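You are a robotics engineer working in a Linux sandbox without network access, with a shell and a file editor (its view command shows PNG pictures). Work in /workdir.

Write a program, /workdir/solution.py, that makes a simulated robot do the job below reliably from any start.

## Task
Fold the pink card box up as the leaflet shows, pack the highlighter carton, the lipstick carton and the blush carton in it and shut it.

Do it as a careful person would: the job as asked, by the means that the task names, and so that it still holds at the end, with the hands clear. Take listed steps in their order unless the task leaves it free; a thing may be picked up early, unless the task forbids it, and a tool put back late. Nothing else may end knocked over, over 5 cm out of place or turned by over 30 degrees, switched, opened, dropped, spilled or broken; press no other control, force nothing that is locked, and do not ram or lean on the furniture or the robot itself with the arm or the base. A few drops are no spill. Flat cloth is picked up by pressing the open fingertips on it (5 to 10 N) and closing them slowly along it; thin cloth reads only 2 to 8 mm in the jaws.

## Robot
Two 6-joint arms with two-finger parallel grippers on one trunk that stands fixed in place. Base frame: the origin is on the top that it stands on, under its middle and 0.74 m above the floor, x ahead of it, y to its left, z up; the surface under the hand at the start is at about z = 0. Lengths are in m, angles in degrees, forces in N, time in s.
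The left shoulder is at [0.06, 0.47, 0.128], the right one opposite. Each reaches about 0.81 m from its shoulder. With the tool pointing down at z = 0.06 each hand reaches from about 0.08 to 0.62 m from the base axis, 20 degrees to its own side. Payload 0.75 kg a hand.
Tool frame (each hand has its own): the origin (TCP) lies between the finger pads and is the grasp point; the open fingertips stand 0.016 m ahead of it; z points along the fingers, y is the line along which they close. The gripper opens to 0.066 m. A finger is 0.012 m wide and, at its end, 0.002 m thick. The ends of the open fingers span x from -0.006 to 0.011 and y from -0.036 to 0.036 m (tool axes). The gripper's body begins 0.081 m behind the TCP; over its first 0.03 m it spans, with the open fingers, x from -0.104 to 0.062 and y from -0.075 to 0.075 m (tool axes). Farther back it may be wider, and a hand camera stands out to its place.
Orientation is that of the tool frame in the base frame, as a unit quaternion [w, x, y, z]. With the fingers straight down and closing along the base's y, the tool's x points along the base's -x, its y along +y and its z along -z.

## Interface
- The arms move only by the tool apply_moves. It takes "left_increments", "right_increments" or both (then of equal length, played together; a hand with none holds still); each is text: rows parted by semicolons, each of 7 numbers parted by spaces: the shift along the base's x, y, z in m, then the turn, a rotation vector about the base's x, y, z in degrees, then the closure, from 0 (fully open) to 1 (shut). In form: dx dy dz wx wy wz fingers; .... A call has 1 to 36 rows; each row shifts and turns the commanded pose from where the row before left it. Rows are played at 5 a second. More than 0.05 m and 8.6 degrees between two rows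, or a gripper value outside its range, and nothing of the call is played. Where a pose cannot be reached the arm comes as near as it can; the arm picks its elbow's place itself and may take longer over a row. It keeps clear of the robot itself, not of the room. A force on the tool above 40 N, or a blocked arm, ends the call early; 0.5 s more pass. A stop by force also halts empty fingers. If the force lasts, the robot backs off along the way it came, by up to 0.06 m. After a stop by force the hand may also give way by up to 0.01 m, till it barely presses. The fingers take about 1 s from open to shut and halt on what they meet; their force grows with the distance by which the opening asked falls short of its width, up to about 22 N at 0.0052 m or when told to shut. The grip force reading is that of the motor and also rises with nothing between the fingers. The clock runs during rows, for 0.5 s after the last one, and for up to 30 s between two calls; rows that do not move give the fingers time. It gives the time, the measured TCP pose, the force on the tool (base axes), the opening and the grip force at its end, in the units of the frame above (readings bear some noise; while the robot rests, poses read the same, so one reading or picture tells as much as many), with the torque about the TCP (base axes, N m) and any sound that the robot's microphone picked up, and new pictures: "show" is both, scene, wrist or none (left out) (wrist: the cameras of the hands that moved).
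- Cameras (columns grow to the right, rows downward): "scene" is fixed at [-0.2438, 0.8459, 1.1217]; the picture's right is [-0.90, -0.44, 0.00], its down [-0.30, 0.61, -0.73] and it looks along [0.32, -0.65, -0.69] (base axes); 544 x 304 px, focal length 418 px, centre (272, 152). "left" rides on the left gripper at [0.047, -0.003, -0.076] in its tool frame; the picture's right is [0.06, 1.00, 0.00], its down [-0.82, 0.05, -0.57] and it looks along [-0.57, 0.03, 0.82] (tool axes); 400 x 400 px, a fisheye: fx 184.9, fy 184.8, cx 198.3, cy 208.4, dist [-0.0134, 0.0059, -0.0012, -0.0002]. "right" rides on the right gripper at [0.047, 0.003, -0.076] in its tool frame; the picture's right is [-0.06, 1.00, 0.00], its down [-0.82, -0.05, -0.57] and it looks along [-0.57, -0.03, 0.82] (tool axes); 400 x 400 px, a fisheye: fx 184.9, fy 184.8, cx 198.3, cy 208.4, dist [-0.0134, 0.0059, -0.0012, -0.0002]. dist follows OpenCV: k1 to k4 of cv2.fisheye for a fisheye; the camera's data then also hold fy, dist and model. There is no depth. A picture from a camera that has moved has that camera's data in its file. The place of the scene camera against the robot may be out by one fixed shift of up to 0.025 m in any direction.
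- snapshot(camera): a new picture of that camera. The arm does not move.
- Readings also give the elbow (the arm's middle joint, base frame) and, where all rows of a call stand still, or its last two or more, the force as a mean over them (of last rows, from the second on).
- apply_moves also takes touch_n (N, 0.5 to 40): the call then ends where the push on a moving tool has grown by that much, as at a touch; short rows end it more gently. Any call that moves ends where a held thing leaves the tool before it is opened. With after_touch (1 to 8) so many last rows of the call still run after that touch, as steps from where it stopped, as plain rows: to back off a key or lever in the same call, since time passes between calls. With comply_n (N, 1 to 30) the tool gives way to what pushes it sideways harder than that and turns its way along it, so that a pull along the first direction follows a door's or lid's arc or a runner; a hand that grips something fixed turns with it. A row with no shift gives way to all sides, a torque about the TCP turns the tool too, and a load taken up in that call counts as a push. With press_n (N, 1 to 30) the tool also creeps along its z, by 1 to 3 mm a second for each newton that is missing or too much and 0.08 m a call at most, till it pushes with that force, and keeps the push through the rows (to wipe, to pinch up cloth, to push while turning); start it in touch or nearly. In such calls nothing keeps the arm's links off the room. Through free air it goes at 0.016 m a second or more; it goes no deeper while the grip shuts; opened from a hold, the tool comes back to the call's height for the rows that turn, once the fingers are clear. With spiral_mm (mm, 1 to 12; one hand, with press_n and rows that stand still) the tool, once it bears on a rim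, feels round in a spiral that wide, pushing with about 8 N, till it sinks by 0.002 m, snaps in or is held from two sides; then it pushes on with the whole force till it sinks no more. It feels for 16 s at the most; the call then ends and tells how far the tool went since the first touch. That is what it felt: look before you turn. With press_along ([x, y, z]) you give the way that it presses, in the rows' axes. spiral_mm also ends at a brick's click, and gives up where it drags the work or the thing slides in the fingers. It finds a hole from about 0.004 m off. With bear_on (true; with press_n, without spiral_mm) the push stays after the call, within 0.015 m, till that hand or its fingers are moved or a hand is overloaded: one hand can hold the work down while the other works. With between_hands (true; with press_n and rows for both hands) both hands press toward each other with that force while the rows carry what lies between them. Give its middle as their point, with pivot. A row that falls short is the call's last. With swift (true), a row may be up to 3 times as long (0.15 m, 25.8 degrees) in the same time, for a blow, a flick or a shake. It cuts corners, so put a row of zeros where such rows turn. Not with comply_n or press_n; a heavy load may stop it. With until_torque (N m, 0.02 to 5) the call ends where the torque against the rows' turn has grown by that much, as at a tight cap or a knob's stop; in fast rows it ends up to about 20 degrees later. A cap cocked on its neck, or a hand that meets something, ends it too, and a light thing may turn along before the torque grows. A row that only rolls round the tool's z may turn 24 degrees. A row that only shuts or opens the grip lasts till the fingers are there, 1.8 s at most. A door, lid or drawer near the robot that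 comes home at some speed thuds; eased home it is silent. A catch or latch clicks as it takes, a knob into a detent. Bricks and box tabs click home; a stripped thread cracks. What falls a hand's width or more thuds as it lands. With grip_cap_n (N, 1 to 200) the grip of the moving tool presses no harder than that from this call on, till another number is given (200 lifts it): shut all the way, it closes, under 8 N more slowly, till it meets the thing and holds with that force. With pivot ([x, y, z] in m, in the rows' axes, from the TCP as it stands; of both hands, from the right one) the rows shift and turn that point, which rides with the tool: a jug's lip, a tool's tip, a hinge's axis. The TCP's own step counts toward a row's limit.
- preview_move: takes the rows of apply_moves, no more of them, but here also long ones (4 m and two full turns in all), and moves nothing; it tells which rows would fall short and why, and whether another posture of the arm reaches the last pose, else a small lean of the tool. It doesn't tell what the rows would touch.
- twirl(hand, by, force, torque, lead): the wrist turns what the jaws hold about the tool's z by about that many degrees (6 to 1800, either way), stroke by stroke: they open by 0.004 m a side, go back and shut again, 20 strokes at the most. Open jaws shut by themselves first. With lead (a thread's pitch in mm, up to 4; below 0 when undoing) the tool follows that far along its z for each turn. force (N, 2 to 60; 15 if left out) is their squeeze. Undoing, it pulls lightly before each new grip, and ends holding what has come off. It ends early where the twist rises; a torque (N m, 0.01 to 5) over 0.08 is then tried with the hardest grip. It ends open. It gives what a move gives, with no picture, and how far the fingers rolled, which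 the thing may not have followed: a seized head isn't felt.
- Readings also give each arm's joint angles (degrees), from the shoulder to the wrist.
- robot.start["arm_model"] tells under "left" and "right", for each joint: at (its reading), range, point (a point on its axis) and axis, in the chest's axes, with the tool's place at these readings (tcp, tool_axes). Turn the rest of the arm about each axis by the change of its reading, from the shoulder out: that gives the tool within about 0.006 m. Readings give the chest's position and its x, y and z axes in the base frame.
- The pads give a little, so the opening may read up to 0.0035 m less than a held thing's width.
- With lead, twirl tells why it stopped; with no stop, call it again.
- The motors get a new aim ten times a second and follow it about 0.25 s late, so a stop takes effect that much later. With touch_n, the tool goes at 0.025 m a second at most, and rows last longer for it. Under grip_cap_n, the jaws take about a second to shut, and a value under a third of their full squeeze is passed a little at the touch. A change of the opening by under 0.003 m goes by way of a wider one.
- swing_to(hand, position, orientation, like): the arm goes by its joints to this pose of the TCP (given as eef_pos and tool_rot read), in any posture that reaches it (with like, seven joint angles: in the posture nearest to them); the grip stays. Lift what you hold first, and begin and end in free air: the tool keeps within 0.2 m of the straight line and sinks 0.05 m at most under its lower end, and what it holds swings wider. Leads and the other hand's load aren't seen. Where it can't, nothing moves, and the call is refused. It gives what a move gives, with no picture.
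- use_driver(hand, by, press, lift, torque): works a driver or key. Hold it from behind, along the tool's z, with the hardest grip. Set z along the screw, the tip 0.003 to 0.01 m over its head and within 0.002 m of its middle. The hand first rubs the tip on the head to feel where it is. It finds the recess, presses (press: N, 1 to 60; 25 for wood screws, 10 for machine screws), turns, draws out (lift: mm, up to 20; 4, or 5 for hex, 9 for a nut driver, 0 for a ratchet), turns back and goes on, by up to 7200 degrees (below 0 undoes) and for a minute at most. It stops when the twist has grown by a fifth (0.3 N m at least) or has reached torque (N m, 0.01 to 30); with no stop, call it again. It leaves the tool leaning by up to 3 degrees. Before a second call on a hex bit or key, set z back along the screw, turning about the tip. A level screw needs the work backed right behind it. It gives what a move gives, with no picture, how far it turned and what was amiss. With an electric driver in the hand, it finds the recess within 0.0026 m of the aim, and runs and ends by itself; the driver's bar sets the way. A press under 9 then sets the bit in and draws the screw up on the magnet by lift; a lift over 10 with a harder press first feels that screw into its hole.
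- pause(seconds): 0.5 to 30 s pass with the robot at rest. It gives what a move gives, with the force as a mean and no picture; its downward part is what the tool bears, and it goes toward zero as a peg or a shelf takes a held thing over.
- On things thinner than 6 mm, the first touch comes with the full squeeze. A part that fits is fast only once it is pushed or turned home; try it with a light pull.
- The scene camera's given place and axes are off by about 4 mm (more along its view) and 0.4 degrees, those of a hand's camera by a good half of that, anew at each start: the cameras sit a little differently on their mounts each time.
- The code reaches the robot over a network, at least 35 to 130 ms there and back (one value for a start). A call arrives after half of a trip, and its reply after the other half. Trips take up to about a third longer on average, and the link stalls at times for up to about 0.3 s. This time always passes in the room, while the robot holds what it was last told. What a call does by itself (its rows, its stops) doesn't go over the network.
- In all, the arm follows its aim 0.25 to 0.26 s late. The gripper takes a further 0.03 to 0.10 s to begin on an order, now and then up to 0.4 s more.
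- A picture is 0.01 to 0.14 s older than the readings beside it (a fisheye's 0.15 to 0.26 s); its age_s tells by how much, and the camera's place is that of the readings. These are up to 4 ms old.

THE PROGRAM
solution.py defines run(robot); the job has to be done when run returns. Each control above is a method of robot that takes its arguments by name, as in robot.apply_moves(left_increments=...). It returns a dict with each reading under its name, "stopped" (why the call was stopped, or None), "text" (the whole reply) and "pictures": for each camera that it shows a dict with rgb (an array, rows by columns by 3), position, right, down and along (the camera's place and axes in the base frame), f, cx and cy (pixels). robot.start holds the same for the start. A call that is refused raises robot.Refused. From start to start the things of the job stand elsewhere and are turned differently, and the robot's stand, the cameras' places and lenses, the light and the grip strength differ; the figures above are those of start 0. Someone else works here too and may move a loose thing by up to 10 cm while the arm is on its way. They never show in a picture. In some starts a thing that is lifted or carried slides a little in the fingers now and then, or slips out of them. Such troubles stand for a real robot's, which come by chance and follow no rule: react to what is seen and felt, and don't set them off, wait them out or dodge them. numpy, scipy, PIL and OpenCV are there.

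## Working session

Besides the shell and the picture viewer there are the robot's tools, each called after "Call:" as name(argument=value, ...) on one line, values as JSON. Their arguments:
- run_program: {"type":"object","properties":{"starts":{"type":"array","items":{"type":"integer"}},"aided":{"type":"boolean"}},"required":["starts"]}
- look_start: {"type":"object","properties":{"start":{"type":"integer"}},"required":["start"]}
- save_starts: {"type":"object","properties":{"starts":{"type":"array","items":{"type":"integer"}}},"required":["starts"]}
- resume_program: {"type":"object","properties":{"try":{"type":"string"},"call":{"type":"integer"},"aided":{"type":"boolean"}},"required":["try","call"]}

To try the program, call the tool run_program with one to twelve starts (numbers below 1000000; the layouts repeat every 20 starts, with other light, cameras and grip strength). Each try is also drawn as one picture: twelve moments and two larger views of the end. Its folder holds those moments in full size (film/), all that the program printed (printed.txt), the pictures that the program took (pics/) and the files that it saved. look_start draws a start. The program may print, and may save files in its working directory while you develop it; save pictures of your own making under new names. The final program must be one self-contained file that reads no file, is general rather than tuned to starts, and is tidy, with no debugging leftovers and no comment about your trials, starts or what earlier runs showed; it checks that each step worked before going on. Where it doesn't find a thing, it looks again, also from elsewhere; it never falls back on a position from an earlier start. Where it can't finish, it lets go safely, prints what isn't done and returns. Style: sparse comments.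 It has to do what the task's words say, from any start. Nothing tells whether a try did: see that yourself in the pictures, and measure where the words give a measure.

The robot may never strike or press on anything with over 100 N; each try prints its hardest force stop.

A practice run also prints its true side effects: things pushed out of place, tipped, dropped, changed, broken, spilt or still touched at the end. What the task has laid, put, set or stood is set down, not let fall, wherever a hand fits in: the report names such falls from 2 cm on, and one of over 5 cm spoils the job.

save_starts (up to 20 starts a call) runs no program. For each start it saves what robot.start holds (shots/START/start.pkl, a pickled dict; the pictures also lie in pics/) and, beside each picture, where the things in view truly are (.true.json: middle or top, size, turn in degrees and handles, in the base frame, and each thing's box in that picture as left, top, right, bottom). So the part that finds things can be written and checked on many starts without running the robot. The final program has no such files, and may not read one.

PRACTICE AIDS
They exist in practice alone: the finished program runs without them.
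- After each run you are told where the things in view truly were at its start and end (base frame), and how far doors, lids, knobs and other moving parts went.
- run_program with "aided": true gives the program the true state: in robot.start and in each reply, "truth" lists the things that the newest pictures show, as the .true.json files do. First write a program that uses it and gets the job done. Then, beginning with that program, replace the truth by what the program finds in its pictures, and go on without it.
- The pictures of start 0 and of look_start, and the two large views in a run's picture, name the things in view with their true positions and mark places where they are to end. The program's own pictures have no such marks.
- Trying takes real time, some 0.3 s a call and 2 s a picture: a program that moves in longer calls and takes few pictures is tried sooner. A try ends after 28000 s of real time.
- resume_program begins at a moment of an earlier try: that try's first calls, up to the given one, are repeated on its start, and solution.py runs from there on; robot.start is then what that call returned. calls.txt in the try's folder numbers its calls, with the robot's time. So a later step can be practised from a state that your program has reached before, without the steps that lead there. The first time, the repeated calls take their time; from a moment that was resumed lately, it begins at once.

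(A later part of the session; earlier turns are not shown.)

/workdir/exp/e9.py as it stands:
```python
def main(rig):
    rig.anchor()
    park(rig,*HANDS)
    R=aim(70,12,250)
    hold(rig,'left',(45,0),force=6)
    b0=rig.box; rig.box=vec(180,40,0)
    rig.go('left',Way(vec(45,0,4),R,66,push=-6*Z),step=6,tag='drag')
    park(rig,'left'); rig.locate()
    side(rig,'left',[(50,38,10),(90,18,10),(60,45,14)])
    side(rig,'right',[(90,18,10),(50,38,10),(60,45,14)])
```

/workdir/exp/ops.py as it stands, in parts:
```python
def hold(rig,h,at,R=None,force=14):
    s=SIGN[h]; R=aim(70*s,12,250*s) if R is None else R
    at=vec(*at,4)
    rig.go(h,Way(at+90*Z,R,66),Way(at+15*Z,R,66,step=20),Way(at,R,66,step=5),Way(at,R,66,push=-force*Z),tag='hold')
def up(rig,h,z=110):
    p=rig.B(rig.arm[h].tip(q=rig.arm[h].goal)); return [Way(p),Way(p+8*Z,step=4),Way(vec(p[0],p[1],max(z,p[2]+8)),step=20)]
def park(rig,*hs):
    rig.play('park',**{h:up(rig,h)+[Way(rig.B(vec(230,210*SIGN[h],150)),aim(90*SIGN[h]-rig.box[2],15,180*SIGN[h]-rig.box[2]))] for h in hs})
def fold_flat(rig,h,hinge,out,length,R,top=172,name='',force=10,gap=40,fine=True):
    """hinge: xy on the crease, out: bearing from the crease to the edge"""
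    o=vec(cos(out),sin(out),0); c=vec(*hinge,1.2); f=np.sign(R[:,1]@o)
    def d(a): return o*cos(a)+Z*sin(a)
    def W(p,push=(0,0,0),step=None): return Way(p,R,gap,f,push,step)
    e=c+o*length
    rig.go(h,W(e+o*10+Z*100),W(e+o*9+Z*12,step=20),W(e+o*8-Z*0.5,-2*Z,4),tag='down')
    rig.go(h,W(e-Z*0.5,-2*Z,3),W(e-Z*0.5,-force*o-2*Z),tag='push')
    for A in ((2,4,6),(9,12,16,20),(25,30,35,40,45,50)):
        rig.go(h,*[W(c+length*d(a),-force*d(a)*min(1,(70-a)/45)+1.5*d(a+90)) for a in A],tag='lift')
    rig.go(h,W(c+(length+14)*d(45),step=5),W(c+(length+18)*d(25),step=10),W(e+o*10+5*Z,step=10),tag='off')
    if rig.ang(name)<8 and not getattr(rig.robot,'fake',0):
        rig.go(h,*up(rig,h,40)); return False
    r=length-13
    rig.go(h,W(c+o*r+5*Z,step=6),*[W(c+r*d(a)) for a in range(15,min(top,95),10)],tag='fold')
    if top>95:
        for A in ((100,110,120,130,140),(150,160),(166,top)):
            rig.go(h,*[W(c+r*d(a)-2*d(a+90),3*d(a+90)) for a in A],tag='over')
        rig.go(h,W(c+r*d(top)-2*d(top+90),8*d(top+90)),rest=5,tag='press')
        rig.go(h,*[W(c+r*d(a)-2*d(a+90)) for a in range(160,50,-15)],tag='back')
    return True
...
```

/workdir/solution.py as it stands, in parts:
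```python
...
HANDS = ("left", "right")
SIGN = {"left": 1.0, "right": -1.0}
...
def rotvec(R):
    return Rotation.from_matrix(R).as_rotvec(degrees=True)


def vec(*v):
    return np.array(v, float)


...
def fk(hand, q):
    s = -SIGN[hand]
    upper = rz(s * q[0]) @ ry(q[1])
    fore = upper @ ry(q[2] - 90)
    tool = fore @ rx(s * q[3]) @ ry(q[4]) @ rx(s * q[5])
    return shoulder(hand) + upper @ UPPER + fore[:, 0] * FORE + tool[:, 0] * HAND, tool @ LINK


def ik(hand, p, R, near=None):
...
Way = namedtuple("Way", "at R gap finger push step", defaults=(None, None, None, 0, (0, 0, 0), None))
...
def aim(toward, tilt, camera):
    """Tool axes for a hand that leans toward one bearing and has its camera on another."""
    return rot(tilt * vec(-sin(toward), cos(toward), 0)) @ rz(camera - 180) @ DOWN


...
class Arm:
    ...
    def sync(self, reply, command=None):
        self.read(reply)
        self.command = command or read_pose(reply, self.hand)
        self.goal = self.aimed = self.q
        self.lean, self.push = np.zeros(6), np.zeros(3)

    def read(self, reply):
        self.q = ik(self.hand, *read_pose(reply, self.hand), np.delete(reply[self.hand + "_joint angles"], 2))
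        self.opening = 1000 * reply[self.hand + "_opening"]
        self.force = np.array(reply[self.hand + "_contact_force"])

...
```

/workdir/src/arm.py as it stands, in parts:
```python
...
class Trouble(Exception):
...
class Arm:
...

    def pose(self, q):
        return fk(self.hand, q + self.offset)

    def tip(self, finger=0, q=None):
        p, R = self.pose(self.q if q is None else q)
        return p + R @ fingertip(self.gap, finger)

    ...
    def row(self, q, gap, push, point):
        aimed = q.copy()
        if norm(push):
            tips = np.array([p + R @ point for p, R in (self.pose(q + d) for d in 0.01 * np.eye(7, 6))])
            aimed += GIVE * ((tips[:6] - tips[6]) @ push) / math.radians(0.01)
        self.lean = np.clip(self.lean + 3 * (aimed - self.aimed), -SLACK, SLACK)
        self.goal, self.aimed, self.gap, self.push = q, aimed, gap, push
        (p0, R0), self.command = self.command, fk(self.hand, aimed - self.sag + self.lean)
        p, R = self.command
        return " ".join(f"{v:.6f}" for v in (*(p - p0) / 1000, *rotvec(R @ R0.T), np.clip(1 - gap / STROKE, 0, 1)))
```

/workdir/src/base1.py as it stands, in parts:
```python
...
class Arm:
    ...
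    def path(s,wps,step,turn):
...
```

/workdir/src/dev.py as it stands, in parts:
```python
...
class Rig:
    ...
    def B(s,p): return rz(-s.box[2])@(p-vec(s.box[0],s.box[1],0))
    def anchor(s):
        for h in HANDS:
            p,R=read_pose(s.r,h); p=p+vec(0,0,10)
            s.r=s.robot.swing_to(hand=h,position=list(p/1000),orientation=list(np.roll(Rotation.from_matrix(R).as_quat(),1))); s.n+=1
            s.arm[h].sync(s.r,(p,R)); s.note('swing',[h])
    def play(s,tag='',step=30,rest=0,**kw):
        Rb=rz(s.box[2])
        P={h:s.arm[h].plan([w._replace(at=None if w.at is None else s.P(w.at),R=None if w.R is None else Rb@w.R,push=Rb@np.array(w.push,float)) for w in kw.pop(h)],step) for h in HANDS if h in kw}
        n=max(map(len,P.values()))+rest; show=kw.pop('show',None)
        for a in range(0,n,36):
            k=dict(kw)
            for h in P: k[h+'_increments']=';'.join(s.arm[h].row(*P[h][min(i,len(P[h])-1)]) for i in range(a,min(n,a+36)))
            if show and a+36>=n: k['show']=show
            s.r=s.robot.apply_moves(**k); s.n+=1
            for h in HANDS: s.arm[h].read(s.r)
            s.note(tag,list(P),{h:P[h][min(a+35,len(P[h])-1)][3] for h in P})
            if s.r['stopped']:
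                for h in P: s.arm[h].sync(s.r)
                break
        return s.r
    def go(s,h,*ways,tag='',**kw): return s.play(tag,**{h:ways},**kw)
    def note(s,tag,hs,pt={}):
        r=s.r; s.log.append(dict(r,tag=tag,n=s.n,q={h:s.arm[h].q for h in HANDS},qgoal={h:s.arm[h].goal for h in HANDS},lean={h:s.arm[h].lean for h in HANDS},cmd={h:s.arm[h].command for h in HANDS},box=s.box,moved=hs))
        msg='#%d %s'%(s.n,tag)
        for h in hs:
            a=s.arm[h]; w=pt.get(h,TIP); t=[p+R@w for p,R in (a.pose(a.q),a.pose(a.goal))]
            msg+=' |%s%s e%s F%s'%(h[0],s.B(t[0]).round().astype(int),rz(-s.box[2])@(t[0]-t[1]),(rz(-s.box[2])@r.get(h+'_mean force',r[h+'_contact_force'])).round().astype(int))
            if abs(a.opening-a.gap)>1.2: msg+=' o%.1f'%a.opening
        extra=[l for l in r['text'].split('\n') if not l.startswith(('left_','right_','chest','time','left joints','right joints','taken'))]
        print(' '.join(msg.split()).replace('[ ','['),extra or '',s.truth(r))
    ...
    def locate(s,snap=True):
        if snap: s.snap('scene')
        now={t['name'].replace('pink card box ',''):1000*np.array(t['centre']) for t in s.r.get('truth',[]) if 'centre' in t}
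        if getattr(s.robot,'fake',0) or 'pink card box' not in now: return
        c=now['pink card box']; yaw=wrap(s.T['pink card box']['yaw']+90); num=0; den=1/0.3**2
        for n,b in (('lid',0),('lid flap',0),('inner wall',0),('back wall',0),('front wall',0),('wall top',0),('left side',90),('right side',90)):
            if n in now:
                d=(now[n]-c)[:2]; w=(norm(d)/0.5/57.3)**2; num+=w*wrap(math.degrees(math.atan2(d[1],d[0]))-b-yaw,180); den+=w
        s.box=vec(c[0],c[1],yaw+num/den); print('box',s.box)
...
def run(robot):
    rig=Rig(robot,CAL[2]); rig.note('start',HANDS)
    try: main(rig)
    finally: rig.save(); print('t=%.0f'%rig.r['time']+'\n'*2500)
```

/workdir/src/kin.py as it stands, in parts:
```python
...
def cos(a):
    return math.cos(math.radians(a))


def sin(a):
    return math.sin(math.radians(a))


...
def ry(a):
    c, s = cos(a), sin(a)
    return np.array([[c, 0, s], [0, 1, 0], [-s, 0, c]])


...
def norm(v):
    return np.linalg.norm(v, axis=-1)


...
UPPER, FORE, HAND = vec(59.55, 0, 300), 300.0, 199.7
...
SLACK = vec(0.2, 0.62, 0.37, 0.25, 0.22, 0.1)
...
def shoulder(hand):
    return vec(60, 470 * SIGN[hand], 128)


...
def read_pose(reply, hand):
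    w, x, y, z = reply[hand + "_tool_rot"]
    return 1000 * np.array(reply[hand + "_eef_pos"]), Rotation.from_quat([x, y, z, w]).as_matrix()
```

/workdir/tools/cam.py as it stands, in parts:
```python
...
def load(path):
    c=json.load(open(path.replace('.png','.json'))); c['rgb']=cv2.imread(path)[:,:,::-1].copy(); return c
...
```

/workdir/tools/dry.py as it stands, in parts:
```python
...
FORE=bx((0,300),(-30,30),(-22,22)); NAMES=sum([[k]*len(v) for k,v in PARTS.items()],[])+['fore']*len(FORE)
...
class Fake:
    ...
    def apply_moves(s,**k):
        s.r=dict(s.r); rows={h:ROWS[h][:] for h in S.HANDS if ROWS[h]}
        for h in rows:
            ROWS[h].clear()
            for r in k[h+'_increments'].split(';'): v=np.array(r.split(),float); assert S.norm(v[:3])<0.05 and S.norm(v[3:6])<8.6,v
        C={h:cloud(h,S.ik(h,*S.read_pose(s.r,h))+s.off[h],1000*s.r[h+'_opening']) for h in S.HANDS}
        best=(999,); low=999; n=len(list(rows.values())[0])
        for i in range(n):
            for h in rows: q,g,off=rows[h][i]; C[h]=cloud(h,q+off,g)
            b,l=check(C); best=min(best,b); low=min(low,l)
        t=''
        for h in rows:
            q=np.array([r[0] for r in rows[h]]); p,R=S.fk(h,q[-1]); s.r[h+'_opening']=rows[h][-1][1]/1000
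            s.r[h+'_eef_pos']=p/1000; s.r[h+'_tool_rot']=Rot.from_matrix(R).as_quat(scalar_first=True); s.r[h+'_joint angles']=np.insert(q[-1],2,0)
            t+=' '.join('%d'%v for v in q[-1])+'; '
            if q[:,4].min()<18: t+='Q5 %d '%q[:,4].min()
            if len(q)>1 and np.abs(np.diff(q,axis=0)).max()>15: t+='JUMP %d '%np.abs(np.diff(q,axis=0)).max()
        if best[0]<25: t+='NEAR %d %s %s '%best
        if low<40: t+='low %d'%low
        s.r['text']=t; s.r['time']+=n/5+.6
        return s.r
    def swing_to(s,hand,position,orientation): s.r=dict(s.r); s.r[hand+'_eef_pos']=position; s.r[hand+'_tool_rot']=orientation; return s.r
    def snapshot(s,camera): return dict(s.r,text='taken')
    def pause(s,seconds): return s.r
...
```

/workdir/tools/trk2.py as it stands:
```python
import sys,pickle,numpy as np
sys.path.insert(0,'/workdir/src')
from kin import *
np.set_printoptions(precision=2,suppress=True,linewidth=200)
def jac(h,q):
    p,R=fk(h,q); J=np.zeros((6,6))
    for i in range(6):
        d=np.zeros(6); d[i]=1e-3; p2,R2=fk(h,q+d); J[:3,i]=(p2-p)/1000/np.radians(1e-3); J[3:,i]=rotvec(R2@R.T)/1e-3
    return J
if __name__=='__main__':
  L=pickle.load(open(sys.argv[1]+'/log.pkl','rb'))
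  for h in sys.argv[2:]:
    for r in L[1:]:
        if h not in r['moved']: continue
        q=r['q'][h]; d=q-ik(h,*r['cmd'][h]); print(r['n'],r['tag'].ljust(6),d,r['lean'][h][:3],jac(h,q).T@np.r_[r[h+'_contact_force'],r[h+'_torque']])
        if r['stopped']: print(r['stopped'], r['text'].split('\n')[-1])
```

```bash
cd /workdir && python3 - <<'E'
s=open('src/dev.py').read()
s=s.replace("for h in P: s.arm[h].sync(s.r)","for h in HANDS: s.arm[h].sync(s.r)").replace("getattr(s.robot,'fake',0)","s.fake").replace("s.T={}","s.T={}; s.fake=type(robot).__name__=='Fake'").replace("'right joints','taken')","'right joints','taken','stops so')")
open('src/dev.py','w').write(s)
s=open('exp/ops.py').read().replace("getattr(rig.robot,'fake',0)","rig.fake"); open('exp/ops.py','w').write(s)
E
cat > exp/e10.py <<'E'
def raw(rig,h,dq,tag):
    a=rig.arm[h]; p0,R0=a.command; a.command=fk(h,ik(h,p0,R0)+dq) if len(dq)==6 else (p0+dq,R0); p,R=a.command
    rig.r=rig.robot.apply_moves(**{h+'_increments':" ".join(f"{v:.6f}" for v in (*(p - p0) / 1000, *rotvec(R @ R0.T), 1-a.gap/66))}); rig.n+=1; a.read(rig.r); rig.note(tag,[h])
def main(rig):
    rig.anchor()
    rig.box=vec(180,40,0)
    R=aim(90,15,180)
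    rig.go('left',Way(vec(10,190,100),R,0),Way(vec(10,190,6),R,0,step=10))
    for i in range(9): raw(rig,'left',vec(0,0,-1.5),'dn')
    rig.r=rig.robot.pause(seconds=5); rig.arm['left'].read(rig.r); rig.n+=1; rig.note('pause',['left'])
    for i in range(16): raw(rig,'left',vec(0,0,1.5),'up')
    rng=np.random.default_rng(1)
    for i in range(14):
        W={h:[Way(vec(rng.uniform(-80,220),rng.uniform(90,260)*SIGN[h]-40,rng.uniform(70,140)),aim(rng.uniform(30,120)*SIGN[h],rng.uniform(0,25),rng.uniform(150,210)*SIGN[h]),66)] for h in HANDS}
        rig.play('big',**W)
        for k in range(2):
            W={h:[W[h][0]._replace(at=W[h][0].at+rng.uniform(-12,12,3))] for h in HANDS}
            rig.play('small',step=5,**W)
    park(rig,*HANDS)
E
./mk ops e10 && sed -i 's/^    for i in range(9): raw/    for i in range(0 if rig.fake else 9): raw/; s/^    for i in range(16): raw/    for i in range(0 if rig.fake else 16): raw/' solution.py && python3 tools/dry.py 2
```

```text
t=73
```

```bash
cd /workdir && sed -i 's/uniform(-80,220)/uniform(-80,160)/' solution.py exp/e10.py
```

```text
(no output)
```

Call:
run_program(starts=[2], aided=true)

```text
start 2: the program ran to its end; ended at 98 s after 72 calls; force stops 1, the hardest at 46 N; side effects: none; picture: runs/011_start2/film.png
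truly, at the start (base frame, m): pink card box middle [0.192, -0.033, 0.001], turned -98.0 degrees; highlighter carton middle [0.066, -0.263, 0.017], turned -83.0 degrees; pink card box inside top [0.194, -0.034, 0.003], turned -98.0 degrees; lipstick carton middle [0.154, -0.261, 0.019], turned -94.0 degrees; blush carton middle [0.242, -0.259, 0.017], turned -97.0 degrees; white wash cloth middle [0.305, -0.442, 0.019], its own corners [[0.378, -0.394, 0.003], [0.371, -0.505, 0.003], [0.236, -0.401, 0.003], [0.378, -0.367, 0.013]], 36% lying open; lilac tray middle [0.44, -0.705, 0.018], turned -90.0 degrees; pink card box right lid wing middle [0.358, -0.165, 0.001], turned to 0.0 degrees (shut 90.0, open 0.0); narrow work board middle [0.154, -0.261, 0.004], turned -89.0 degrees; pink card box right back ear middle [0.266, -0.162, 0.001], turned to 0.0 degrees (shut 90.0, open 0.0); white tray middle [0.125, -0.662, 0.018], turned -90.0 degrees
truly, at the end (base frame, m): pink card box middle [0.192, -0.033, 0.001], turned -98.0 degrees; highlighter carton middle [0.066, -0.263, 0.017], turned -83.0 degrees; pink card box inside top [0.194, -0.034, 0.003], turned -98.0 degrees; lipstick carton middle [0.154, -0.261, 0.019], turned -94.0 degrees; blush carton middle [0.242, -0.259, 0.017], turned -97.0 degrees; pink card box right back ear middle [0.266, -0.162, 0.001], turned to 0.0 degrees (shut 90.0, open 0.0); pink card box right side middle [0.176, -0.15, 0.001], turned to -0.0 degrees (shut 90.0, open 0.0); narrow work board middle [0.154, -0.261, 0.004], turned -89.0 degrees; pink card box right lid wing middle [0.358, -0.165, 0.001], turned to 0.0 degrees (shut 90.0, open 0.0); pink card box left side middle [0.209, 0.083, 0.001], turned to -0.0 degrees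 (shut 90.0, open 0.0); pink card box left back ear middle [0.299, 0.07, 0.001], turned to 0.0 degrees (shut 90.0, open 0.0); pink card box right front ear middle [0.085, -0.137, 0.001], turned to -0.0 degrees (shut 90.0, open 0.0); pink card box left front ear middle [0.118, 0.096, 0.001], turned to -0.0 degrees (shut 90.0, open 0.0); pink card box back wall middle [0.284, -0.046, 0.001], turned to -0.0 degrees (shut 90.0, open 0.0); pink card box lid middle [0.37, -0.059, 0.001], turned to -0.0 degrees (shut 90.0, open 0.0); white wash cloth middle [0.305, -0.442, 0.019], its own corners [[0.378, -0.394, 0.003], [0.371, -0.505, 0.003], [0.236, -0.401, 0.003], [0.378, -0.367, 0.013]], 36% lying open
truly, parts that move: pink card box right lid wing turns from 90 (shut) to 0 (open) degrees: 0 at the start, 0 to 0 on the way, 0 at the end; pink card box right back ear turns from 90 (shut) to 0 (open) degrees: 0 at the start, 0 to 0 on the way, 0 at the end; pink card box left side turns from 90 (shut) to 0 (open) degrees: -0 at the start, -0 to -0 on the way, -0 at the end; pink card box left front ear turns from 90 (shut) to 0 (open) degrees: -0 at the start, -0 to -0 on the way, -0 at the end; pink card box left back ear turns from 90 (shut) to 0 (open) degrees: 0 at the start, 0 to 0 on the way, 0 at the end; pink card box front wall turns from 90 (shut) to 0 (open) degrees: -0 at the start, -0 to -0 on the way, -0 at the end; pink card box left lid wing turns from 90 (shut) to 0 (open) degrees: 0 at the start, 0 to 0 on the way, 0 at the end; pink card box wall top turns from 90 (shut) to 0 (open) degrees: -0 at the start, -0 to -0 on the way, -0 at the end
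```

```bash
cd /workdir && ./pr 0 120 | head -32; python3 tools/trk2.py runs/011_start2 left | head -30
```

```text
runs/011_start2
#0 start |l[127 527 255] e[0. 0. 0.] F[0 0 -1] |r[252 -383 260] e[0. 0. 0.] F[0 0 0]  blus(242 -259 17 -7/0) lips(154 -2
#1 swing |l[125 526 259] e[0. 0. 0.] F[-5 -1 -4]  
#2 swing |r[251 -383 265] e[0. 0. 0.] F[-4 0 -4]  
#3 |l[9 189 5] e[-0.7 -0.5 -1.2] F[1 -1 3]  
#4 dn |l[10 189 3] e[-0.2 -0.9 -2.9] F[2 -1 2]  
#5 dn |l[10 189 2] e[-0.5 -0.8 -4.1] F[0 -1 3]  
#6 dn |l[10 189 1] e[-0.3 -0.5 -5.4] F[-1 1 8]  
#7 dn |l[10 189 1] e[-0.3 -0.5 -5.4] F[-4 6 19]  
#8 dn |l[10 189 1] e[-0.2 -0.6 -5.4] F[-6 10 27]  
#9 dn |l[9 187 2] e[-0.5 -2.9 -4. ] F[1 0 0] ['stopped in row 1 (left hand): the force on the tool passed its limit at 4
#10 dn |l[11 188 2] e[0.9 -2. -4.1] F[0 -1 2]  
#11 dn |l[11 188 1] e[0.9 -1.9 -4.6] F[-4 4 12]  
#12 dn |l[11 188 1] e[0.9 -1.9 -4.6] F[-2 5 14]  
#13 pause |l[11 188 1] e[0.9 -1.8 -4.7] F[-2 5 16]  
#14 up |l[11 188 1] e[0.9 -1.8 -4.7] F[-2 4 13]  
#15 up |l[11 188 1] e[0.9 -1.8 -4.7] F[-2 4 9]  
#16 up |l[11 189 1] e[0.9 -1.5 -4.6] F[0 -1 1]  
#17 up |l[11 189 1] e[0.6 -1.1 -4.9] F[1 -1 -1]  
#18 up |l[9 191 1] e[-0.6 0.9 -4.7] F[1 -1 -3]  
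#19 up |l[9 191 1] e[-1.1 1.5 -4.5] F[1 0 -4]  
#20 up |l[8 192 2] e[-1.7 1.7 -3.8] F[1 0 -4]  
#21 up |l[8 193 4] e[-2.1 2.5 -2. ] F[0 1 -4]  
#22 up |l[7 193 5] e[-2.5 2.6 -0.7] F[0 1 -5]  
#23 up |l[7 193 6] e[-2.6 2.5 0.5] F[0 0 -4]  
#24 up |l[7 193 8] e[-3.1 2.8 1.6] F[0 0 -4]  
#25 up |l[7 192 9] e[-2.6 2.4 2.9] F[0 1 -5]  
#26 up |l[7 193 11] e[-2.8 2.7 4.7] F[0 0 -5]  
#27 up |l[7 193 12] e[-3.1 3.2 5.8] F[1 0 -4]  
#28 up |l[7 193 13] e[-3.3 3. 7.1] F[0 1 -4]  
#29 up |l[7 192 14] e[-3.3 2.4 8.4] F[0 0 -5]  
#30 big |l[45 212 88] e[2.2 0.1 7.6] F[0 0 -4] |r[116 -200 104] e[-2.5 -0.3 -4.1] F[-4 -4 -1]  
1 swing  [-0.    0.1   1.01  0.   -0.19  0.  ] [0. 0. 0.] [ 0.04  0.61  1.95  0.03  0.87 -0.01]
3        [-0.11 -0.22  0.07 -0.08  0.32  0.01] [0.2  0.62 0.37] [ 0.07 -0.73 -1.04  0.05 -0.2  -0.04]
4 dn     [-0.14 -0.09 -0.03 -0.07  0.28  0.08] [0.2  0.62 0.37] [-0.14 -0.75 -1.24 -0.01 -0.33 -0.03]
5 dn     [-0.16 -0.22  0.09  0.09  0.21 -0.07] [0.2  0.62 0.37] [ 0.08 -0.88 -0.99  0.04 -0.11 -0.05]
6 dn     [-0.27 -0.2  -0.04  0.06  0.52 -0.24] [0.2  0.62 0.37] [ 0.1  -1.79 -1.03  0.08  0.25 -0.02]
7 dn     [-0.32 -0.51 -0.06  0.07  0.77 -0.25] [0.2  0.62 0.37] [ 0.21 -4.15 -1.32  0.12  1.   -0.04]
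8 dn     [-0.4  -0.82 -0.11  0.07  1.05 -0.26] [0.2  0.62 0.37] [ 0.02 -5.71 -1.43  0.09  1.53 -0.01]
9 dn     [-0.24 -1.25 -0.33  0.39  1.34 -0.39] [0.2  0.62 0.37] [-0.17 -0.19 -0.27 -0.06 -0.2  -0.02]
stopped in row 1 (left hand): the force on the tool passed its limit at 46 N (the readings are from after the stop); the commanded pose is now the measured one stopped in row 1 (left hand): the force on the tool passed its limit at 46 N (the readings are from after the stop); the commanded pose is now the measured one
10 dn     [-0.59 -1.47 -0.51  0.06  1.86 -0.27] [0.2  0.62 0.37] [ 0.05 -0.8  -0.98  0.08 -0.25 -0.02]
11 dn     [-0.6  -1.69 -0.56 -0.09  2.11 -0.11] [0.2  0.62 0.37] [ 0.39 -2.61 -0.62  0.12  0.75 -0.04]
12 dn     [-0.69 -1.95 -0.68 -0.13  2.58 -0.08] [0.2  0.62 0.37] [-0.08 -3.14 -1.18 -0.03  0.65 -0.06]
13 pause  [-0.71 -1.94 -0.66 -0.11  2.55 -0.12] [0.2  0.62 0.37] [-0.19 -3.49 -1.35 -0.03  0.65 -0.06]
14 up     [-0.71 -1.64 -0.57  0.12  2.19 -0.38] [0.2  0.62 0.37] [-0.06 -2.89 -1.05  0.08  0.45  0.02]
15 up     [-0.71 -1.35 -0.47  0.34  1.82 -0.63] [0.2  0.62 0.37] [-0.11 -1.98 -0.22  0.05  0.5   0.04]
16 up     [-0.66 -1.16 -0.29  0.38  1.35 -0.58] [0.2  0.62 0.37] [ 0.02 -0.49 -0.77  0.11 -0.35  0.01]
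17 up     [-0.62 -0.76 -0.28  0.39  1.22 -0.71] [0.2  0.62 0.37] [-0.14 -0.02 -0.37  0.   -0.38  0.01]
18 up     [-0.71 -0.62 -0.18  0.31  1.56 -0.73] [0.2  0.62 0.37] [-0.09  0.55 -0.03  0.05 -0.34  0.07]
19 up     [-0.65 -0.39 -0.13  0.24  1.5  -0.52] [0.2  0.62 0.37] [-0.16  0.76  0.43 -0.05 -0.24  0.02]
20 up     [-0.6  -0.23 -0.11  0.28  1.48 -0.52] [0.2  0.62 0.37] [-0.26  0.94  0.5  -0.1  -0.26  0.04]
21 up     [-0.64 -0.44  0.04  0.27  1.55 -0.54] [0.2  0.62 0.37] [-0.1   1.05  1.12 -0.09  0.08  0.04]
22 up     [-0.59 -0.38  0.01  0.25  1.66 -0.35] [0.2  0.62 0.37] [-0.31  1.38  1.47 -0.18  0.11  0.04]
23 up     [-0.55 -0.32  0.03  0.28  1.58 -0.36] [0.2  0.62 0.37] [-0.06  1.01  1.02 -0.06  0.05  0.05]
24 up     [-0.52 -0.33  0.15  0.36  1.49 -0.63] [0.2  0.62 0.37] [-0.09  1.    1.11 -0.02  0.09  0.09]
25 up     [-0.56 -0.18  0.04  0.39  1.46 -0.7 ] [0.2  0.62 0.37] [-0.09  1.3   1.55 -0.11  0.2   0.04]
26 up     [-0.55 -0.29  0.07  0.37  1.53 -0.66] [0.2  0.62 0.37] [ 0.    1.23  1.36 -0.09  0.15  0.03]
27 up     [-0.57 -0.31  0.21  0.44  1.44 -0.87] [0.2  0.62 0.37] [-0.24  0.95  0.77 -0.09 -0.14  0.04]
28 up     [-0.5  -0.29  0.24  0.41  1.35 -0.56] [0.2  0.62 0.37] [-0.15  1.11  1.32 -0.12  0.15  0.05]
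29 up     [-0.41 -0.17  0.16  0.41  1.29 -0.47] [0.2  0.62 0.37] [-0.04  1.1   1.13 -0.04  0.04  0.05]
30 big    [-0.36 -0.23  0.18  0.53  0.91 -0.7 ] [-0.2  -0.62 -0.37] [-0.01  0.95  0.89  0.03 -0.07  0.01]
```

```bash
cd /workdir && cat > tools/trk3.py <<'E'
import sys,pickle,numpy as np
sys.path.insert(0,'/workdir/src')
from kin import *
np.set_printoptions(precision=2,suppress=True,linewidth=200)
L=pickle.load(open('runs/011_start2/log.pkl','rb'))
for h in HANDS:
    D=[]
    stop=[r for r in L if r['stopped']][0]
    pm,Rm=read_pose(stop,h); pc,Rc=stop['cmd'][h]
    for r in L[30:]:
        q=r['q'][h]; c=r['cmd'][h]; d=q-ik(h,c[0]+pm-pc,c[1]@Rc.T@Rm); p,R=fk(h,q); w=p-200*R[:,2]-shoulder(h)
        D.append((d,r['lean'][h],q,np.r_[np.hypot(*w[:2])/100,r['tag']=='big',cos(q[1]+q[2]-90),0,0,0]))
        print(r['n'],r['tag'][0],d,(r['lean'][h]/SLACK).round(1),'%.0f'%np.hypot(*w[:2])) if h=='left' else 0
    D=np.array(D)
    for j in range(6):
        A=np.c_[D[:,1,j]/SLACK[j],np.ones(len(D)),D[:,3,0]-3,D[:,3,1]*D[:,1,j]/SLACK[j]]; c=np.linalg.lstsq(A,D[:,0,j],rcond=None)[0]; print(h,j,c,np.std(A@c-D[:,0,j]).round(2))
E
python3 tools/trk3.py
```

```text
30 b [-0.1   0.42  0.96 -0.16 -0.25 -0.03] [-1. -1. -1. -1.  1. -1.] 246
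31 s [-0.13  0.57 -0.22 -0.21  0.3  -0.02] [-1.  -1.   1.  -0.2 -1.  -1. ] 239
32 s [-0.45  0.56  0.76  0.16 -0.12 -0.68] [ 1. -1. -1. -1.  1.  1.] 239
33 b [ 0.   -0.01  1.11 -0.47 -0.46 -0.37] [-1.  1. -1.  1.  1.  1.] 373
34 s [-0.24  1.5  -0.46 -0.41  0.43 -0.2 ] [ 1. -1.  1.  1. -1.  1.] 367
35 s [-0.17  0.13  0.75 -0.25 -0.35 -0.16] [ 1.   1.  -1.   0.4  1.   1. ] 371
36 b [-0.35  0.85 -0.48 -0.17  0.28 -0.15] [ 1. -1.  1. -1. -1.  1.] 235
37 s [-0.33 -0.07  0.69 -0.17  0.02 -0.04] [ 1.  1. -1. -1.  1.  1.] 245
38 s [-0.06  1.02  0.6  -0.52  0.01  0.32] [ 1. -1. -1. -1.  1.  1.] 240
39 b [-0.02 -0.1   0.79 -0.68 -0.09  0.27] [-1.  1. -1.  1.  1. -1.] 415
40 s [-0.27  0.11  0.72 -0.3  -0.11 -0.43] [ 1.   1.  -1.  -0.2  1.   1. ] 429
41 s [-0.25  0.05  0.72 -0.35 -0.07 -0.39] [ 1.   1.  -1.   0.1  1.   1. ] 437
42 b [-0.47  0.87 -0.19  0.27 -0.05 -0.2 ] [ 1. -1.  1. -1. -1.  1.] 223
43 s [ 0.18  0.09  0.61 -0.64  0.16  0.34] [-1.  1. -1.  1. -1. -1.] 233
44 s [ 0.04 -0.04  0.6  -0.61  0.31  0.2 ] [-1.  1. -1.  1. -1. -1.] 243
45 b [ 0.15 -0.16  0.8  -0.35 -0.29  0.21] [-1.  1. -1.  1.  1. -1.] 288
46 s [ 0.03 -0.2   1.07 -0.23 -0.57  0.11] [-1.   1.  -1.   0.9  1.  -1. ] 291
47 s [-0.04 -0.06 -0.21 -0.35  0.2   0.04] [-1.  1.  1.  1. -1. -1.] 296
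48 b [-0.24  0.74  0.1   0.01 -0.19 -0.08] [ 1. -1.  1. -1. -1. -1.] 255
49 s [-0.4   0.18 -0.18  0.14  0.16 -0.59] [ 1.  -0.3  1.  -1.  -1.   1. ] 253
50 s [ 0.13  0.77 -0.25 -0.58 -0.18  0.43] [-1. -1.  1.  1.  1. -1.] 251
51 b [-0.23  0.23 -0.42 -0.56  0.45 -0.22] [ 1. -1.  1.  1.  1.  1.] 199
52 s [-0.19 -0.54 -0.35 -0.31  0.72  0.02] [-1.  1.  1.  1. -1. -1.] 205
53 s [-0.16 -0.09  0.72 -0.31 -0.09  0.02] [-1.   1.  -1.   0.9  1.  -1. ] 218
54 b [-0.72 -0.21  0.62 -0.3   0.13 -0.64] [ 1.  1. -1. -1. -1.  1.] 262
55 s [-0.19  0.62  0.37 -0.3   0.18  0.03] [-1. -0. -1.  1.  1. -1.] 264
56 s [-0.6   0.66 -0.38 -0.    0.13 -0.52] [ 1.  -1.   1.   0.1  1.   1. ] 247
57 b [-0.29 -0.    0.54 -0.43  0.42 -0.06] [ 1.  1. -1. -1.  1.  1.] 338
58 s [-0.15 -0.03  0.65 -0.34  0.43  0.17] [ 1.  1. -1. -1. -1.  1.] 344
59 s [ 0.15  1.22 -0.33 -0.77  0.2   0.27] [-1.  -1.   1.   0.7  1.  -1. ] 339
60 b [-0.11  1.   -0.43 -0.27  0.43  0.21] [-1. -1.  1.  1. -1. -1.] 307
61 s [ 0.01  0.82 -0.23 -0.38  0.25  0.21] [ 0.6 -1.   1.   1.  -1.  -0.8] 301
62 s [-0.31  0.11 -0.16 -0.03  0.13 -0.12] [ 1.  -0.2  1.  -1.  -1.   1. ] 301
63 b [ 0.2   0.38  0.58 -0.55  0.08  0.62] [-1.  1. -1.  1. -1. -1.] 376
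64 s [ 0.05  0.15  0.3  -0.28  0.16  0.08] [-1.   1.  -0.7  1.  -1.  -1. ] 380
65 s [ 0.08 -0.04 -0.12 -0.29  0.12  0.12] [-1.  1.  1.  1. -1. -1.] 378
66 b [-0.    1.15 -0.44 -0.5   0.01 -0.37] [-1. -1.  1.  1.  1.  1.] 333
67 s [-0.23  1.34 -0.65 -0.48  0.28 -0.31] [ 1. -1.  1.  1.  1.  1.] 330
68 s [-0.07  0.09  0.57 -0.28 -0.14  0.06] [-1.   1.  -1.   0.6  1.  -1. ] 337
69 b [-0.11  0.82 -0.12 -0.4   0.12  0.39] [ 1.  -0.7  1.   1.  -1.  -1. ] 330
70 s [-0.2   0.17  0.62 -0.2  -0.23 -0.32] [ 1.  1. -1. -1.  1.  1.] 338
71 s [-0.35  1.22  0.4  -0.03  0.11 -0.45] [ 1.  -1.  -0.6 -1.   1.   1. ] 334
72 p [ 0.5   0.73 -0.34 -0.76 -0.03  0.72] [-1. -1.  1.  1.  1. -1.] 269
left 0 [-0.17 -0.14  0.07  0.01] 0.15
left 1 [-0.51  0.42  0.27  0.02] 0.21
left 2 [-0.48  0.2  -0.01 -0.05] 0.17
left 3 [-0.16 -0.28 -0.04 -0.  ] 0.18
left 4 [-0.16  0.09 -0.06  0.1 ] 0.22
left 5 [-0.23 -0.04  0.03 -0.03] 0.22
right 0 [-0.23  0.42 -0.07  0.22] 0.21
right 1 [-0.59 -0.09  0.42 -0.11] 0.27
right 2 [-0.33  0.31 -0.06 -0.21] 0.31
right 3 [-0.12 -0.89  0.16  0.14] 0.4
right 4 [-0.23  0.2  -0.07 -0.01] 0.36
right 5 [-0.17  1.02 -0.34  0.11] 0.43
```

```bash
cd /workdir
python3 - <<'E'
s=open('src/kin.py').read()
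import re
s=re.sub(r"SLACK = .*","SLACK = vec(0.18, 0.58, 0.48, 0.18, 0.18, 0.2)",s); s=re.sub(r"SAG = .*","SAG = vec(0, 0.4, 0.35, 0, 0.05, 0)",s)
open('src/kin.py','w').write(s)
s=open('src/arm.py').read()
s=re.sub(r"GIVE = .*","GIVE = vec(0.5, 0.155, 0.16, 0.5, 0.4, 2.0) / 1000",s)
s=s.replace("""        (p0, R0), self.command = self.command, fk(self.hand, aimed - self.sag + self.lean)
""","""        stretch = (ry(q[1]) @ UPPER)[0] + FORE * sin(q[1] + q[2])
        sag = self.sag + vec(0, 0.003 * (stretch - 300), 0, 0, 0, 0)
        (p0, R0), self.command = self.command, fk(self.hand, aimed - sag + self.lean)
""")
s=s.replace("""    def pose(self, q):""","""    def learn(self):
        if norm(self.force) < 8 and not norm(self.push):
            self.sag += 0.2 * np.clip(self.q - self.goal, -0.6, 0.6)

    def pose(self, q):""")
open('src/arm.py','w').write(s)
s=open('src/dev.py').read()
s=s.replace("def play(s,tag='',step=30,rest=0,**kw):","def play(s,tag='',step=30,rest=0,free=False,**kw):").replace("""                break
        return s.r""","""                raise Trouble('stopped')
        if free:
            for h in P: s.arm[h].learn()
        return s.r""")
s=s.replace("s.B(t[0]).round().astype(int)","s.B(t[0]) if t[0][2]<8 else s.B(t[0]).round().astype(int)")
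s=s.replace("    try: main(rig)\n","    try: main(rig)\n    except Trouble as e: print('TROUBLE',e)\n")
open('src/dev.py','w').write(s)
s=open('tools/dry.py').read().replace("|low|","|low|TROUBLE|"); open('tools/dry.py','w').write(s)
s=open('exp/ops.py').read()
a=s.index('def hold'); b=s.index('def up(')
s=s[:a]+'''def hold(rig,h,at,R=None,force=12):
    s=SIGN[h]; R=aim(70*s,12,250*s) if R is None else R
    at=vec(*at,3.5); arm=rig.arm[h]
    rig.go(h,Way(at+90*Z,R,66),Way(at+12*Z,R,66,step=20),tag='over',free=True)
    rig.go(h,Way(at,R,66,step=5),Way(at,R,66,push=-0.7*force*Z),tag='hold')
    for i in range(3):
        lack=force+3-arm.force[2]
        if abs(lack)<3 or rig.fake: break
        rig.go(h,Way(push=arm.push-0.8*lack*Z),tag='bear')
'''+s[b:]
s=s.replace("for h in hs})\n","for h in hs},free=True)\n")
a=s.index("    rig.go(h,W(e+o*10+Z*100)"); b=s.index("    for A in ((2,4,6)")
s=s[:a]+'''    arm=rig.arm[h]
    rig.go(h,W(e+o*20+Z*100),W(e+o*20+Z*18,step=20),W(e+o*10+Z*4,step=6),tag='down',free=True)
    p=e+o*10+Z*4; base=arm.force[2]
    for i in range(12):
        d_=np.clip(arm.tip(f)[2]-1.8,0.7,2.5); p=p-d_*(Z+0.7*o); rig.go(h,W(p),tag='feel')
        if arm.force[2]>base+2.5 or rig.fake and p[2]<1: break
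    dz=p[2]-arm.tip(f)[2]+(arm.force[2]-base)/8; p[2]+=max(0,arm.force[2]-base-3)/7
    p[:2]=(e-3*o)[:2]
    rig.go(h,W(p,step=3),tag='slide')
    rig.go(h,W(p,-(force-3)*o),tag='push')
    c=c+dz*Z; length-=3
    force-=3
'''+s[b:]
s=s.replace("    rig.go(h,W(c+(length+14)","    length+=3\n    rig.go(h,W(c+(length+14)")
open('exp/ops.py','w').write(s)
s=open('exp/e9.py').read()
s=s.replace("rig.go('left',Way(vec(45,0,4),R,66,push=-6*Z),step=6,tag='drag')","rig.go('left',Way(vec(45,0,3.5),R,66,push=rig.arm['left'].push),step=6,tag='drag')").replace("R=aim(70,12,250)","R=aim(70,0,250)").replace("(45,0),force=6","(45,0),R,force=8").replace("vec(180,40,0)","vec(180,50,0)")
open('exp/e9.py','w').write(s)
E
./mk ops e9 && python3 tools/dry.py 2
```

```text
#15 feel |l[10. 150.6 0.4] ['41 6 135 52 50 -33; low 39'] 
#16 slide |l[10. 141. 0.4] ['42 7 134 52 50 -32; low 39'] 
#17 push |l[10. 141. 0.4] ['42 7 134 52 50 -32; low 39'] 
#45 over |r[10 -54 17] ['72 24 95 6 42 65; NEAR 21 l_fish r_rail '] 
#46 over |r[10. -51.3 6.7] ['73 25 95 6 41 64; NEAR 16 l_fish r_rail '] 
#47 press |r[10. -51.3 6.7] ['73 25 95 6 41 64; NEAR 16 l_fish r_rail '] 
#48 back |r[10 -116 33] ['70 13 109 8 40 60; NEAR 18 l_fish r_rail '] 
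t=92
```

Call:
run_program(starts=[2], aided=true)

```text
start 2: the program ran to its end; ended at 141 s after 82 calls; force stops 0; side effects: none; picture: runs/012_start2/film.png
truly, at the start (base frame, m): pink card box middle [0.192, -0.033, 0.001], turned -98.0 degrees; highlighter carton middle [0.066, -0.263, 0.017], turned -83.0 degrees; pink card box inside top [0.194, -0.034, 0.003], turned -98.0 degrees; lipstick carton middle [0.154, -0.261, 0.019], turned -94.0 degrees; blush carton middle [0.242, -0.259, 0.017], turned -97.0 degrees; white wash cloth middle [0.305, -0.442, 0.019], its own corners [[0.378, -0.394, 0.003], [0.371, -0.505, 0.003], [0.236, -0.401, 0.003], [0.378, -0.367, 0.013]], 36% lying open; lilac tray middle [0.44, -0.705, 0.018], turned -90.0 degrees; pink card box right lid wing middle [0.358, -0.165, 0.001], turned to 0.0 degrees (shut 90.0, open 0.0); narrow work board middle [0.154, -0.261, 0.004], turned -89.0 degrees; pink card box right back ear middle [0.266, -0.162, 0.001], turned to 0.0 degrees (shut 90.0, open 0.0); white tray middle [0.125, -0.662, 0.018], turned -90.0 degrees
truly, at the end (base frame, m): pink card box middle [0.188, 0.036, 0.001], turned -96.0 degrees; highlighter carton middle [0.066, -0.263, 0.017], turned -83.0 degrees; pink card box inside top [0.19, 0.036, 0.003], turned -96.0 degrees; lipstick carton middle [0.154, -0.261, 0.019], turned -94.0 degrees; blush carton middle [0.242, -0.259, 0.017], turned -97.0 degrees; pink card box left side middle [0.2, 0.153, 0.001], turned to 0.1 degrees (shut 90.0, open 0.0); pink card box left back ear middle [0.291, 0.144, 0.001], turned to 0.1 degrees (shut 90.0, open 0.0); narrow work board middle [0.154, -0.261, 0.004], turned -89.0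 degrees; pink card box right back ear middle [0.267, -0.09, 0.001], turned to 0.1 degrees (shut 90.0, open 0.0); pink card box left front ear middle [0.109, 0.162, 0.001], turned to 0.0 degrees (shut 90.0, open 0.0); pink card box right side middle [0.176, -0.081, 0.001], turned to 0.0 degrees (shut 90.0, open 0.0); pink card box left lid wing middle [0.381, 0.124, 0.001], turned to 0.0 degrees (shut 90.0, open 0.0); pink card box right lid wing middle [0.359, -0.089, 0.001], turned to 0.0 degrees (shut 90.0, open 0.0); pink card box back wall middle [0.28, 0.027, 0.001], turned to 0.0 degrees (shut 90.0, open 0.0); pink card box right front ear middle [0.085, -0.071, 0.001], turned to 0.0 degrees (shut 90.0, open 0.0); pink card box front wall middle [0.097, 0.046, 0.001], turned to 0.0 degrees (shut 90.0, open 0.0)
truly, parts that move: pink card box right lid wing turns from 90 (shut) to 0 (open) degrees: 0 at the start, 0 to 0 on the way, 0 at the end; pink card box right back ear turns from 90 (shut) to 0 (open) degrees: 0 at the start, 0 to 0.1 on the way, 0.1 at the end; pink card box right side turns from 90 (shut) to 0 (open) degrees: -0 at the start, -0 to 1.1 on the way, 0 at the end; pink card box left side turns from 90 (shut) to 0 (open) degrees: -0 at the start, -0 to 0.1 on the way, 0.1 at the end; pink card box left back ear turns from 90 (shut) to 0 (open) degrees: 0 at the start, 0 to 0.1 on the way, 0.1 at the end; pink card box left front ear turns from 90 (shut) to 0 (open) degrees: -0 at the start, -0 to 0.1 on the way, 0 at the end; pink card box right front ear turns from 90 (shut) to 0 (open) degrees: -0 at the start, -0 to -0 on the way, 0 at the end; pink card box back wall turns from 90 (shut) to 0 (open) degrees: -0 at the start, -0 to 0.1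 on the way, 0 at the end
```

```bash
cd /workdir && ./pr 0 160
```

```text
runs/012_start2
#0 start |l[127 527 255] e[0. 0. 0.] F[0 0 -1] |r[252 -383 260] e[0. 0. 0.] F[0 0 0]  blus(242 -259 17 -7/0) lips(154 -261 19 -4/0) high(66 -263 17 7/0) pink(19
#1 swing |l[126 526 259] e[0. 0. 0.] F[-5 -1 -4]  
#2 swing |r[251 -383 265] e[0. 0. 0.] F[-4 0 -4]  
#3 park |l[2 248 148] e[-0.8 1.4 -1.6] F[1 0 3] |r[62 -171 146] e[-0.4 -2. -3.5] F[1 1 3]  
#4 over |l[44 -1 16] e[-1. -1.1 0.9] F[1 -2 2]  
#5 hold |l[43.1 0.1 2. ] e[-1.9 0.1 -1.5] F[0 1 8]  
#6 bear |l[43.1 0.1 1.9] e[-1.9 0.1 -1.6] F[-2 3 9]  
#7 drag |l[42.6 -1.8 2.5] e[-2.4 -1.8 -1. ] F[2 -9 5]  pink(183 33 1 -6/0)
#8 park |l[50 160 149] e[0.4 -0.3 -1.1] F[4 -4 0]  
#9 snap scene  
box [183.   34.   -6.1]
#10 over |r[-20 -48 16] e[-0.4 -0. 0.4] F[0 1 2]  
#11 hold |r[-21.7 -48.7 4.5] e[-1.7 -0.7 1. ] F[0 4 15]  
box [183.   34.   -6.1]
VARIANT 50 38 10
#12 down |l[10.7 154.7 4.4] e[0.7 0.7 -0.8] F[-3 4 1]  
#13 feel |l[11.2 153.1 2.1] e[1.2 0.8 -0.6] F[-3 4 3]  
#14 slide |l[15.2 146.2 2.2] e[5.2 5.2 -0.5] F[-3 10 8]  pink(184 34 1 -7/0)
#15 push |l[15.6 145.8 2.3] e[5.6 4.8 -0.4] F[-1 11 5]  
#16 lift |l[9 138 9] e[-1.3 -2.8 1.4] F[1 1 -4]  
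#17 lift |l[8 135 19] e[-1.9 -2.8 -0.4] F[0 0 -4]  
#18 lift |l[9 122 40] e[-1.4 -1.1 -0.3] F[0 0 -5]  
#19 off |l[10. 154.6 5.5] e[0. 0.6 -0.7] F[1 0 3]  
#20 |l[0 142 39] e[0.3 0. -1.3] F[0 1 -5]  
box [184.   33.   -6.9]
VARIANT 90 18 10
#21 down |l[9.6 155.8 3.5] e[-0.4 1.8 -1.7] F[-3 4 1]  
#22 feel |l[9.9 152.1 3.4] e[-0.1 -0.7 -0.1] F[-3 2 1]  
#23 feel |l[9.5 151.6 1.2] e[-0.5 -0.1 -0.8] F[-4 5 5]  
#24 slide |l[11.6 143.2 1.2] e[1.6 2.2 -0.9] F[-3 7 5]  
#25 push |l[13.2 142.1 1.3] e[3.2 1.1 -0.8] F[0 10 0] o42.0  
#26 lift |l[9 135 9] e[-1.1 -5.5 1. ] F[-1 -1 -5]  
#27 lift |l[8 133 20] e[-2.3 -4.9 0.7] F[1 0 -4]  
#28 lift |l[8 121 41] e[-1.8 -1.8 -0.2] F[-1 1 -3]  
#29 off |l[9.4 153.8 4.2] e[-0.6 -0.2 -2. ] F[0 0 3]  
#30 |l[7 135 38] e[-2.5 -0.4 -2.5] F[0 0 -3]  
box [184.  33.  -7.]
VARIANT 60 45 14
#31 down |l[9.6 154.4 3.5] e[-0.4 0.4 -1.7] F[-3 2 2]  
#32 feel |l[10.1 153.7 2.4] e[0.1 1. -1.1] F[-6 4 7]  
#33 slide |l[12.4 145.6 2.5] e[2.4 4.6 -1.3] F[-4 11 6]  
#34 push |l[13.4 145.4 2.9] e[3.4 4.4 -0.9] F[-3 13 3] o41.4  
#35 lift |l[7 135 9] e[-2.8 -5.9 1.3] F[0 0 -4]  pink(185 32 1 -7/0)
#36 lift |l[8 132 21] e[-2.4 -5.6 0.6] F[-1 1 -4]  
#37 lift |l[8 121 38] e[-2.2 -1.9 -2.8] F[0 0 -4]  
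#38 off |l[9.9 154.2 4.8] e[-0.1 0.2 -1.4] F[2 0 2]  
#39 |l[2 141 39] e[-0.7 -0.5 -1.1] F[0 -1 -4]  
#40 park |l[23 181 150] e[-0.7 -0.5 -0.2] F[0 0 -3] |r[75 -236 149] e[-0.2 -0.5 -0.5] F[3 5 0]  
#41 snap scene  
box [185.   33.   -7.2]
#42 over |l[-20 48 14] e[0.4 0.4 -1.8] F[0 -1 2]  
#43 hold |l[-20.3 48.4 3.3] e[-0.3 0.4 -0.2] F[0 1 12]  
#44 bear |l[-20.3 48.4 3.3] e[-0.3 0.4 -0.2] F[2 -1 17]  
box [185.   33.   -7.1]
VARIANT 90 18 10
#45 down |r[10.8 -154. 5.4] e[0.8 0. 0.2] F[-1 -4 2]  
#46 feel |r[10.2 -152.3 2.6] e[0.2 -0.1 -0.1] F[-2 -5 0]  
#47 feel |r[10.5 -151.3 1.3] e[0.5 0.4 -0.6] F[-1 -5 2]  
#48 feel |r[10.6 -150.6 1.6] e[0.6 0.6 0.4] F[-1 -6 5]  
#49 feel |r[10.7 -150.4 1.7] e[0.7 0.3 1.2] F[-1 -7 6]  
#50 slide |r[11.4 -143.6 1.8] e[1.4 -2.6 1.1] F[-1 -12 11] o41.2  
#51 push |r[11.7 -142.3 1.8] e[1.7 -1.3 1.1] F[-1 -15 4] o42.3  
#52 lift |r[11.9 -142.6 2.4] e[1.9 -1.9 -3.4] F[1 -9 -5] o41.7  rs=1
#53 lift |r[9 -133 19] e[-1. 4.9 1.2] F[0 0 -5]  
#54 lift |r[10 -121 40] e[0.1 2.5 1.4] F[0 -5 -1]  
#55 off |r[10.6 -154.6 5.8] e[0.6 -0.6 -0.4] F[1 0 3]  
#56 |r[11 -135 39] e[1.1 -0.4 -1. ] F[0 -1 -5]  
box [185.   33.   -6.9]
VARIANT 50 38 10
#57 down |r[10.7 -153.8 3.8] e[0.7 0.2 -1.4] F[-1 -4 3]  
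#58 feel |r[10. -151.7 2.5] e[0. 0.9 -0.7] F[-2 -4 2]  
#59 feel |r[10.1 -151.5 2.6] e[0.1 0.6 0.1] F[-2 -4 2]  
#60 feel |r[10.1 -151.2 2. ] e[0.1 0.4 0.4] F[-3 -7 4]  
#61 feel |r[10.4 -150.6 2. ] e[0.4 0.4 1.1] F[-1 -8 6]  
#62 slide |r[12.8 -146.3 1.9] e[2.8 -5.3 0.9] F[-4 -22 17]  pink(186 35 1 -6/0)
#63 push |r[13. -145.5 2.6] e[3. -4.5 1.6] F[-5 -26 12] o41.4  
#64 lift |r[13.2 -145.4 2.8] e[3.2 -4.6 -2.9] F[-1 -13 -4] o41.7  
#65 lift |r[11 -134 18] e[0.7 3.7 0.6] F[0 1 -4]  rs=0
#66 lift |r[11 -122 38] e[0.6 1.5 -1.1] F[-1 0 -3]  
#67 off |r[10. -154.4 5.6] e[-0. -0.4 -0.6] F[0 2 3]  
#68 |r[-1 -142 38] e[-0.6 0.3 -1.7] F[-1 0 -4]  
box [187.   35.   -6.4]
VARIANT 60 45 14
#69 down |r[10.9 -154. 4.5] e[0.9 -0. -0.7] F[-1 -4 2]  
#70 feel |r[11. -151.8 1.9] e[1. 0.5 -0.8] F[-2 -5 2]  
#71 feel |r[11. -151.6 1.9] e[1. 0.2 -0.1] F[-2 -5 3]  
#72 feel |r[11.4 -150.8 2. ] e[1.4 0.5 0.7] F[-2 -5 4]  
#73 feel |r[11.4 -150.3 1.6] e[1.4 0.5 1. ] F[-2 -6 5]  
#74 slide |r[13.2 -146.7 1.9] e[3.2 -5.7 1.3] F[-2 -22 16]  
#75 push |r[15.4 -144.3 2.5] e[5.4 -3.3 1.8] F[0 -24 7] o42.0  pink(188 37 1 -6/0)
#76 lift |r[14.2 -144.3 3. ] e[4.2 -3.5 -2.9] F[1 -15 -4] o42.0  
#77 lift |r[9 -133 19] e[-0.6 4.8 1.6] F[0 -1 -4]  
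#78 lift |r[10 -123 37] e[-0.3 0.2 -1.9] F[0 0 -4]  
#79 off |r[9.9 -153.9 5. ] e[-0.1 0.1 -1.2] F[0 2 3]  
#80 |r[3 -141 39] e[0. 1.1 -1.3] F[0 0 -4]  
#81 park |l[24 179 149] e[0.5 0.2 -0.7] F[3 -4 1] |r[71 -239 151] e[1.2 -0.3 1.3] F[1 1 -2]  
#82 snap scene  
box [188.   36.   -5.9]
t=141
```

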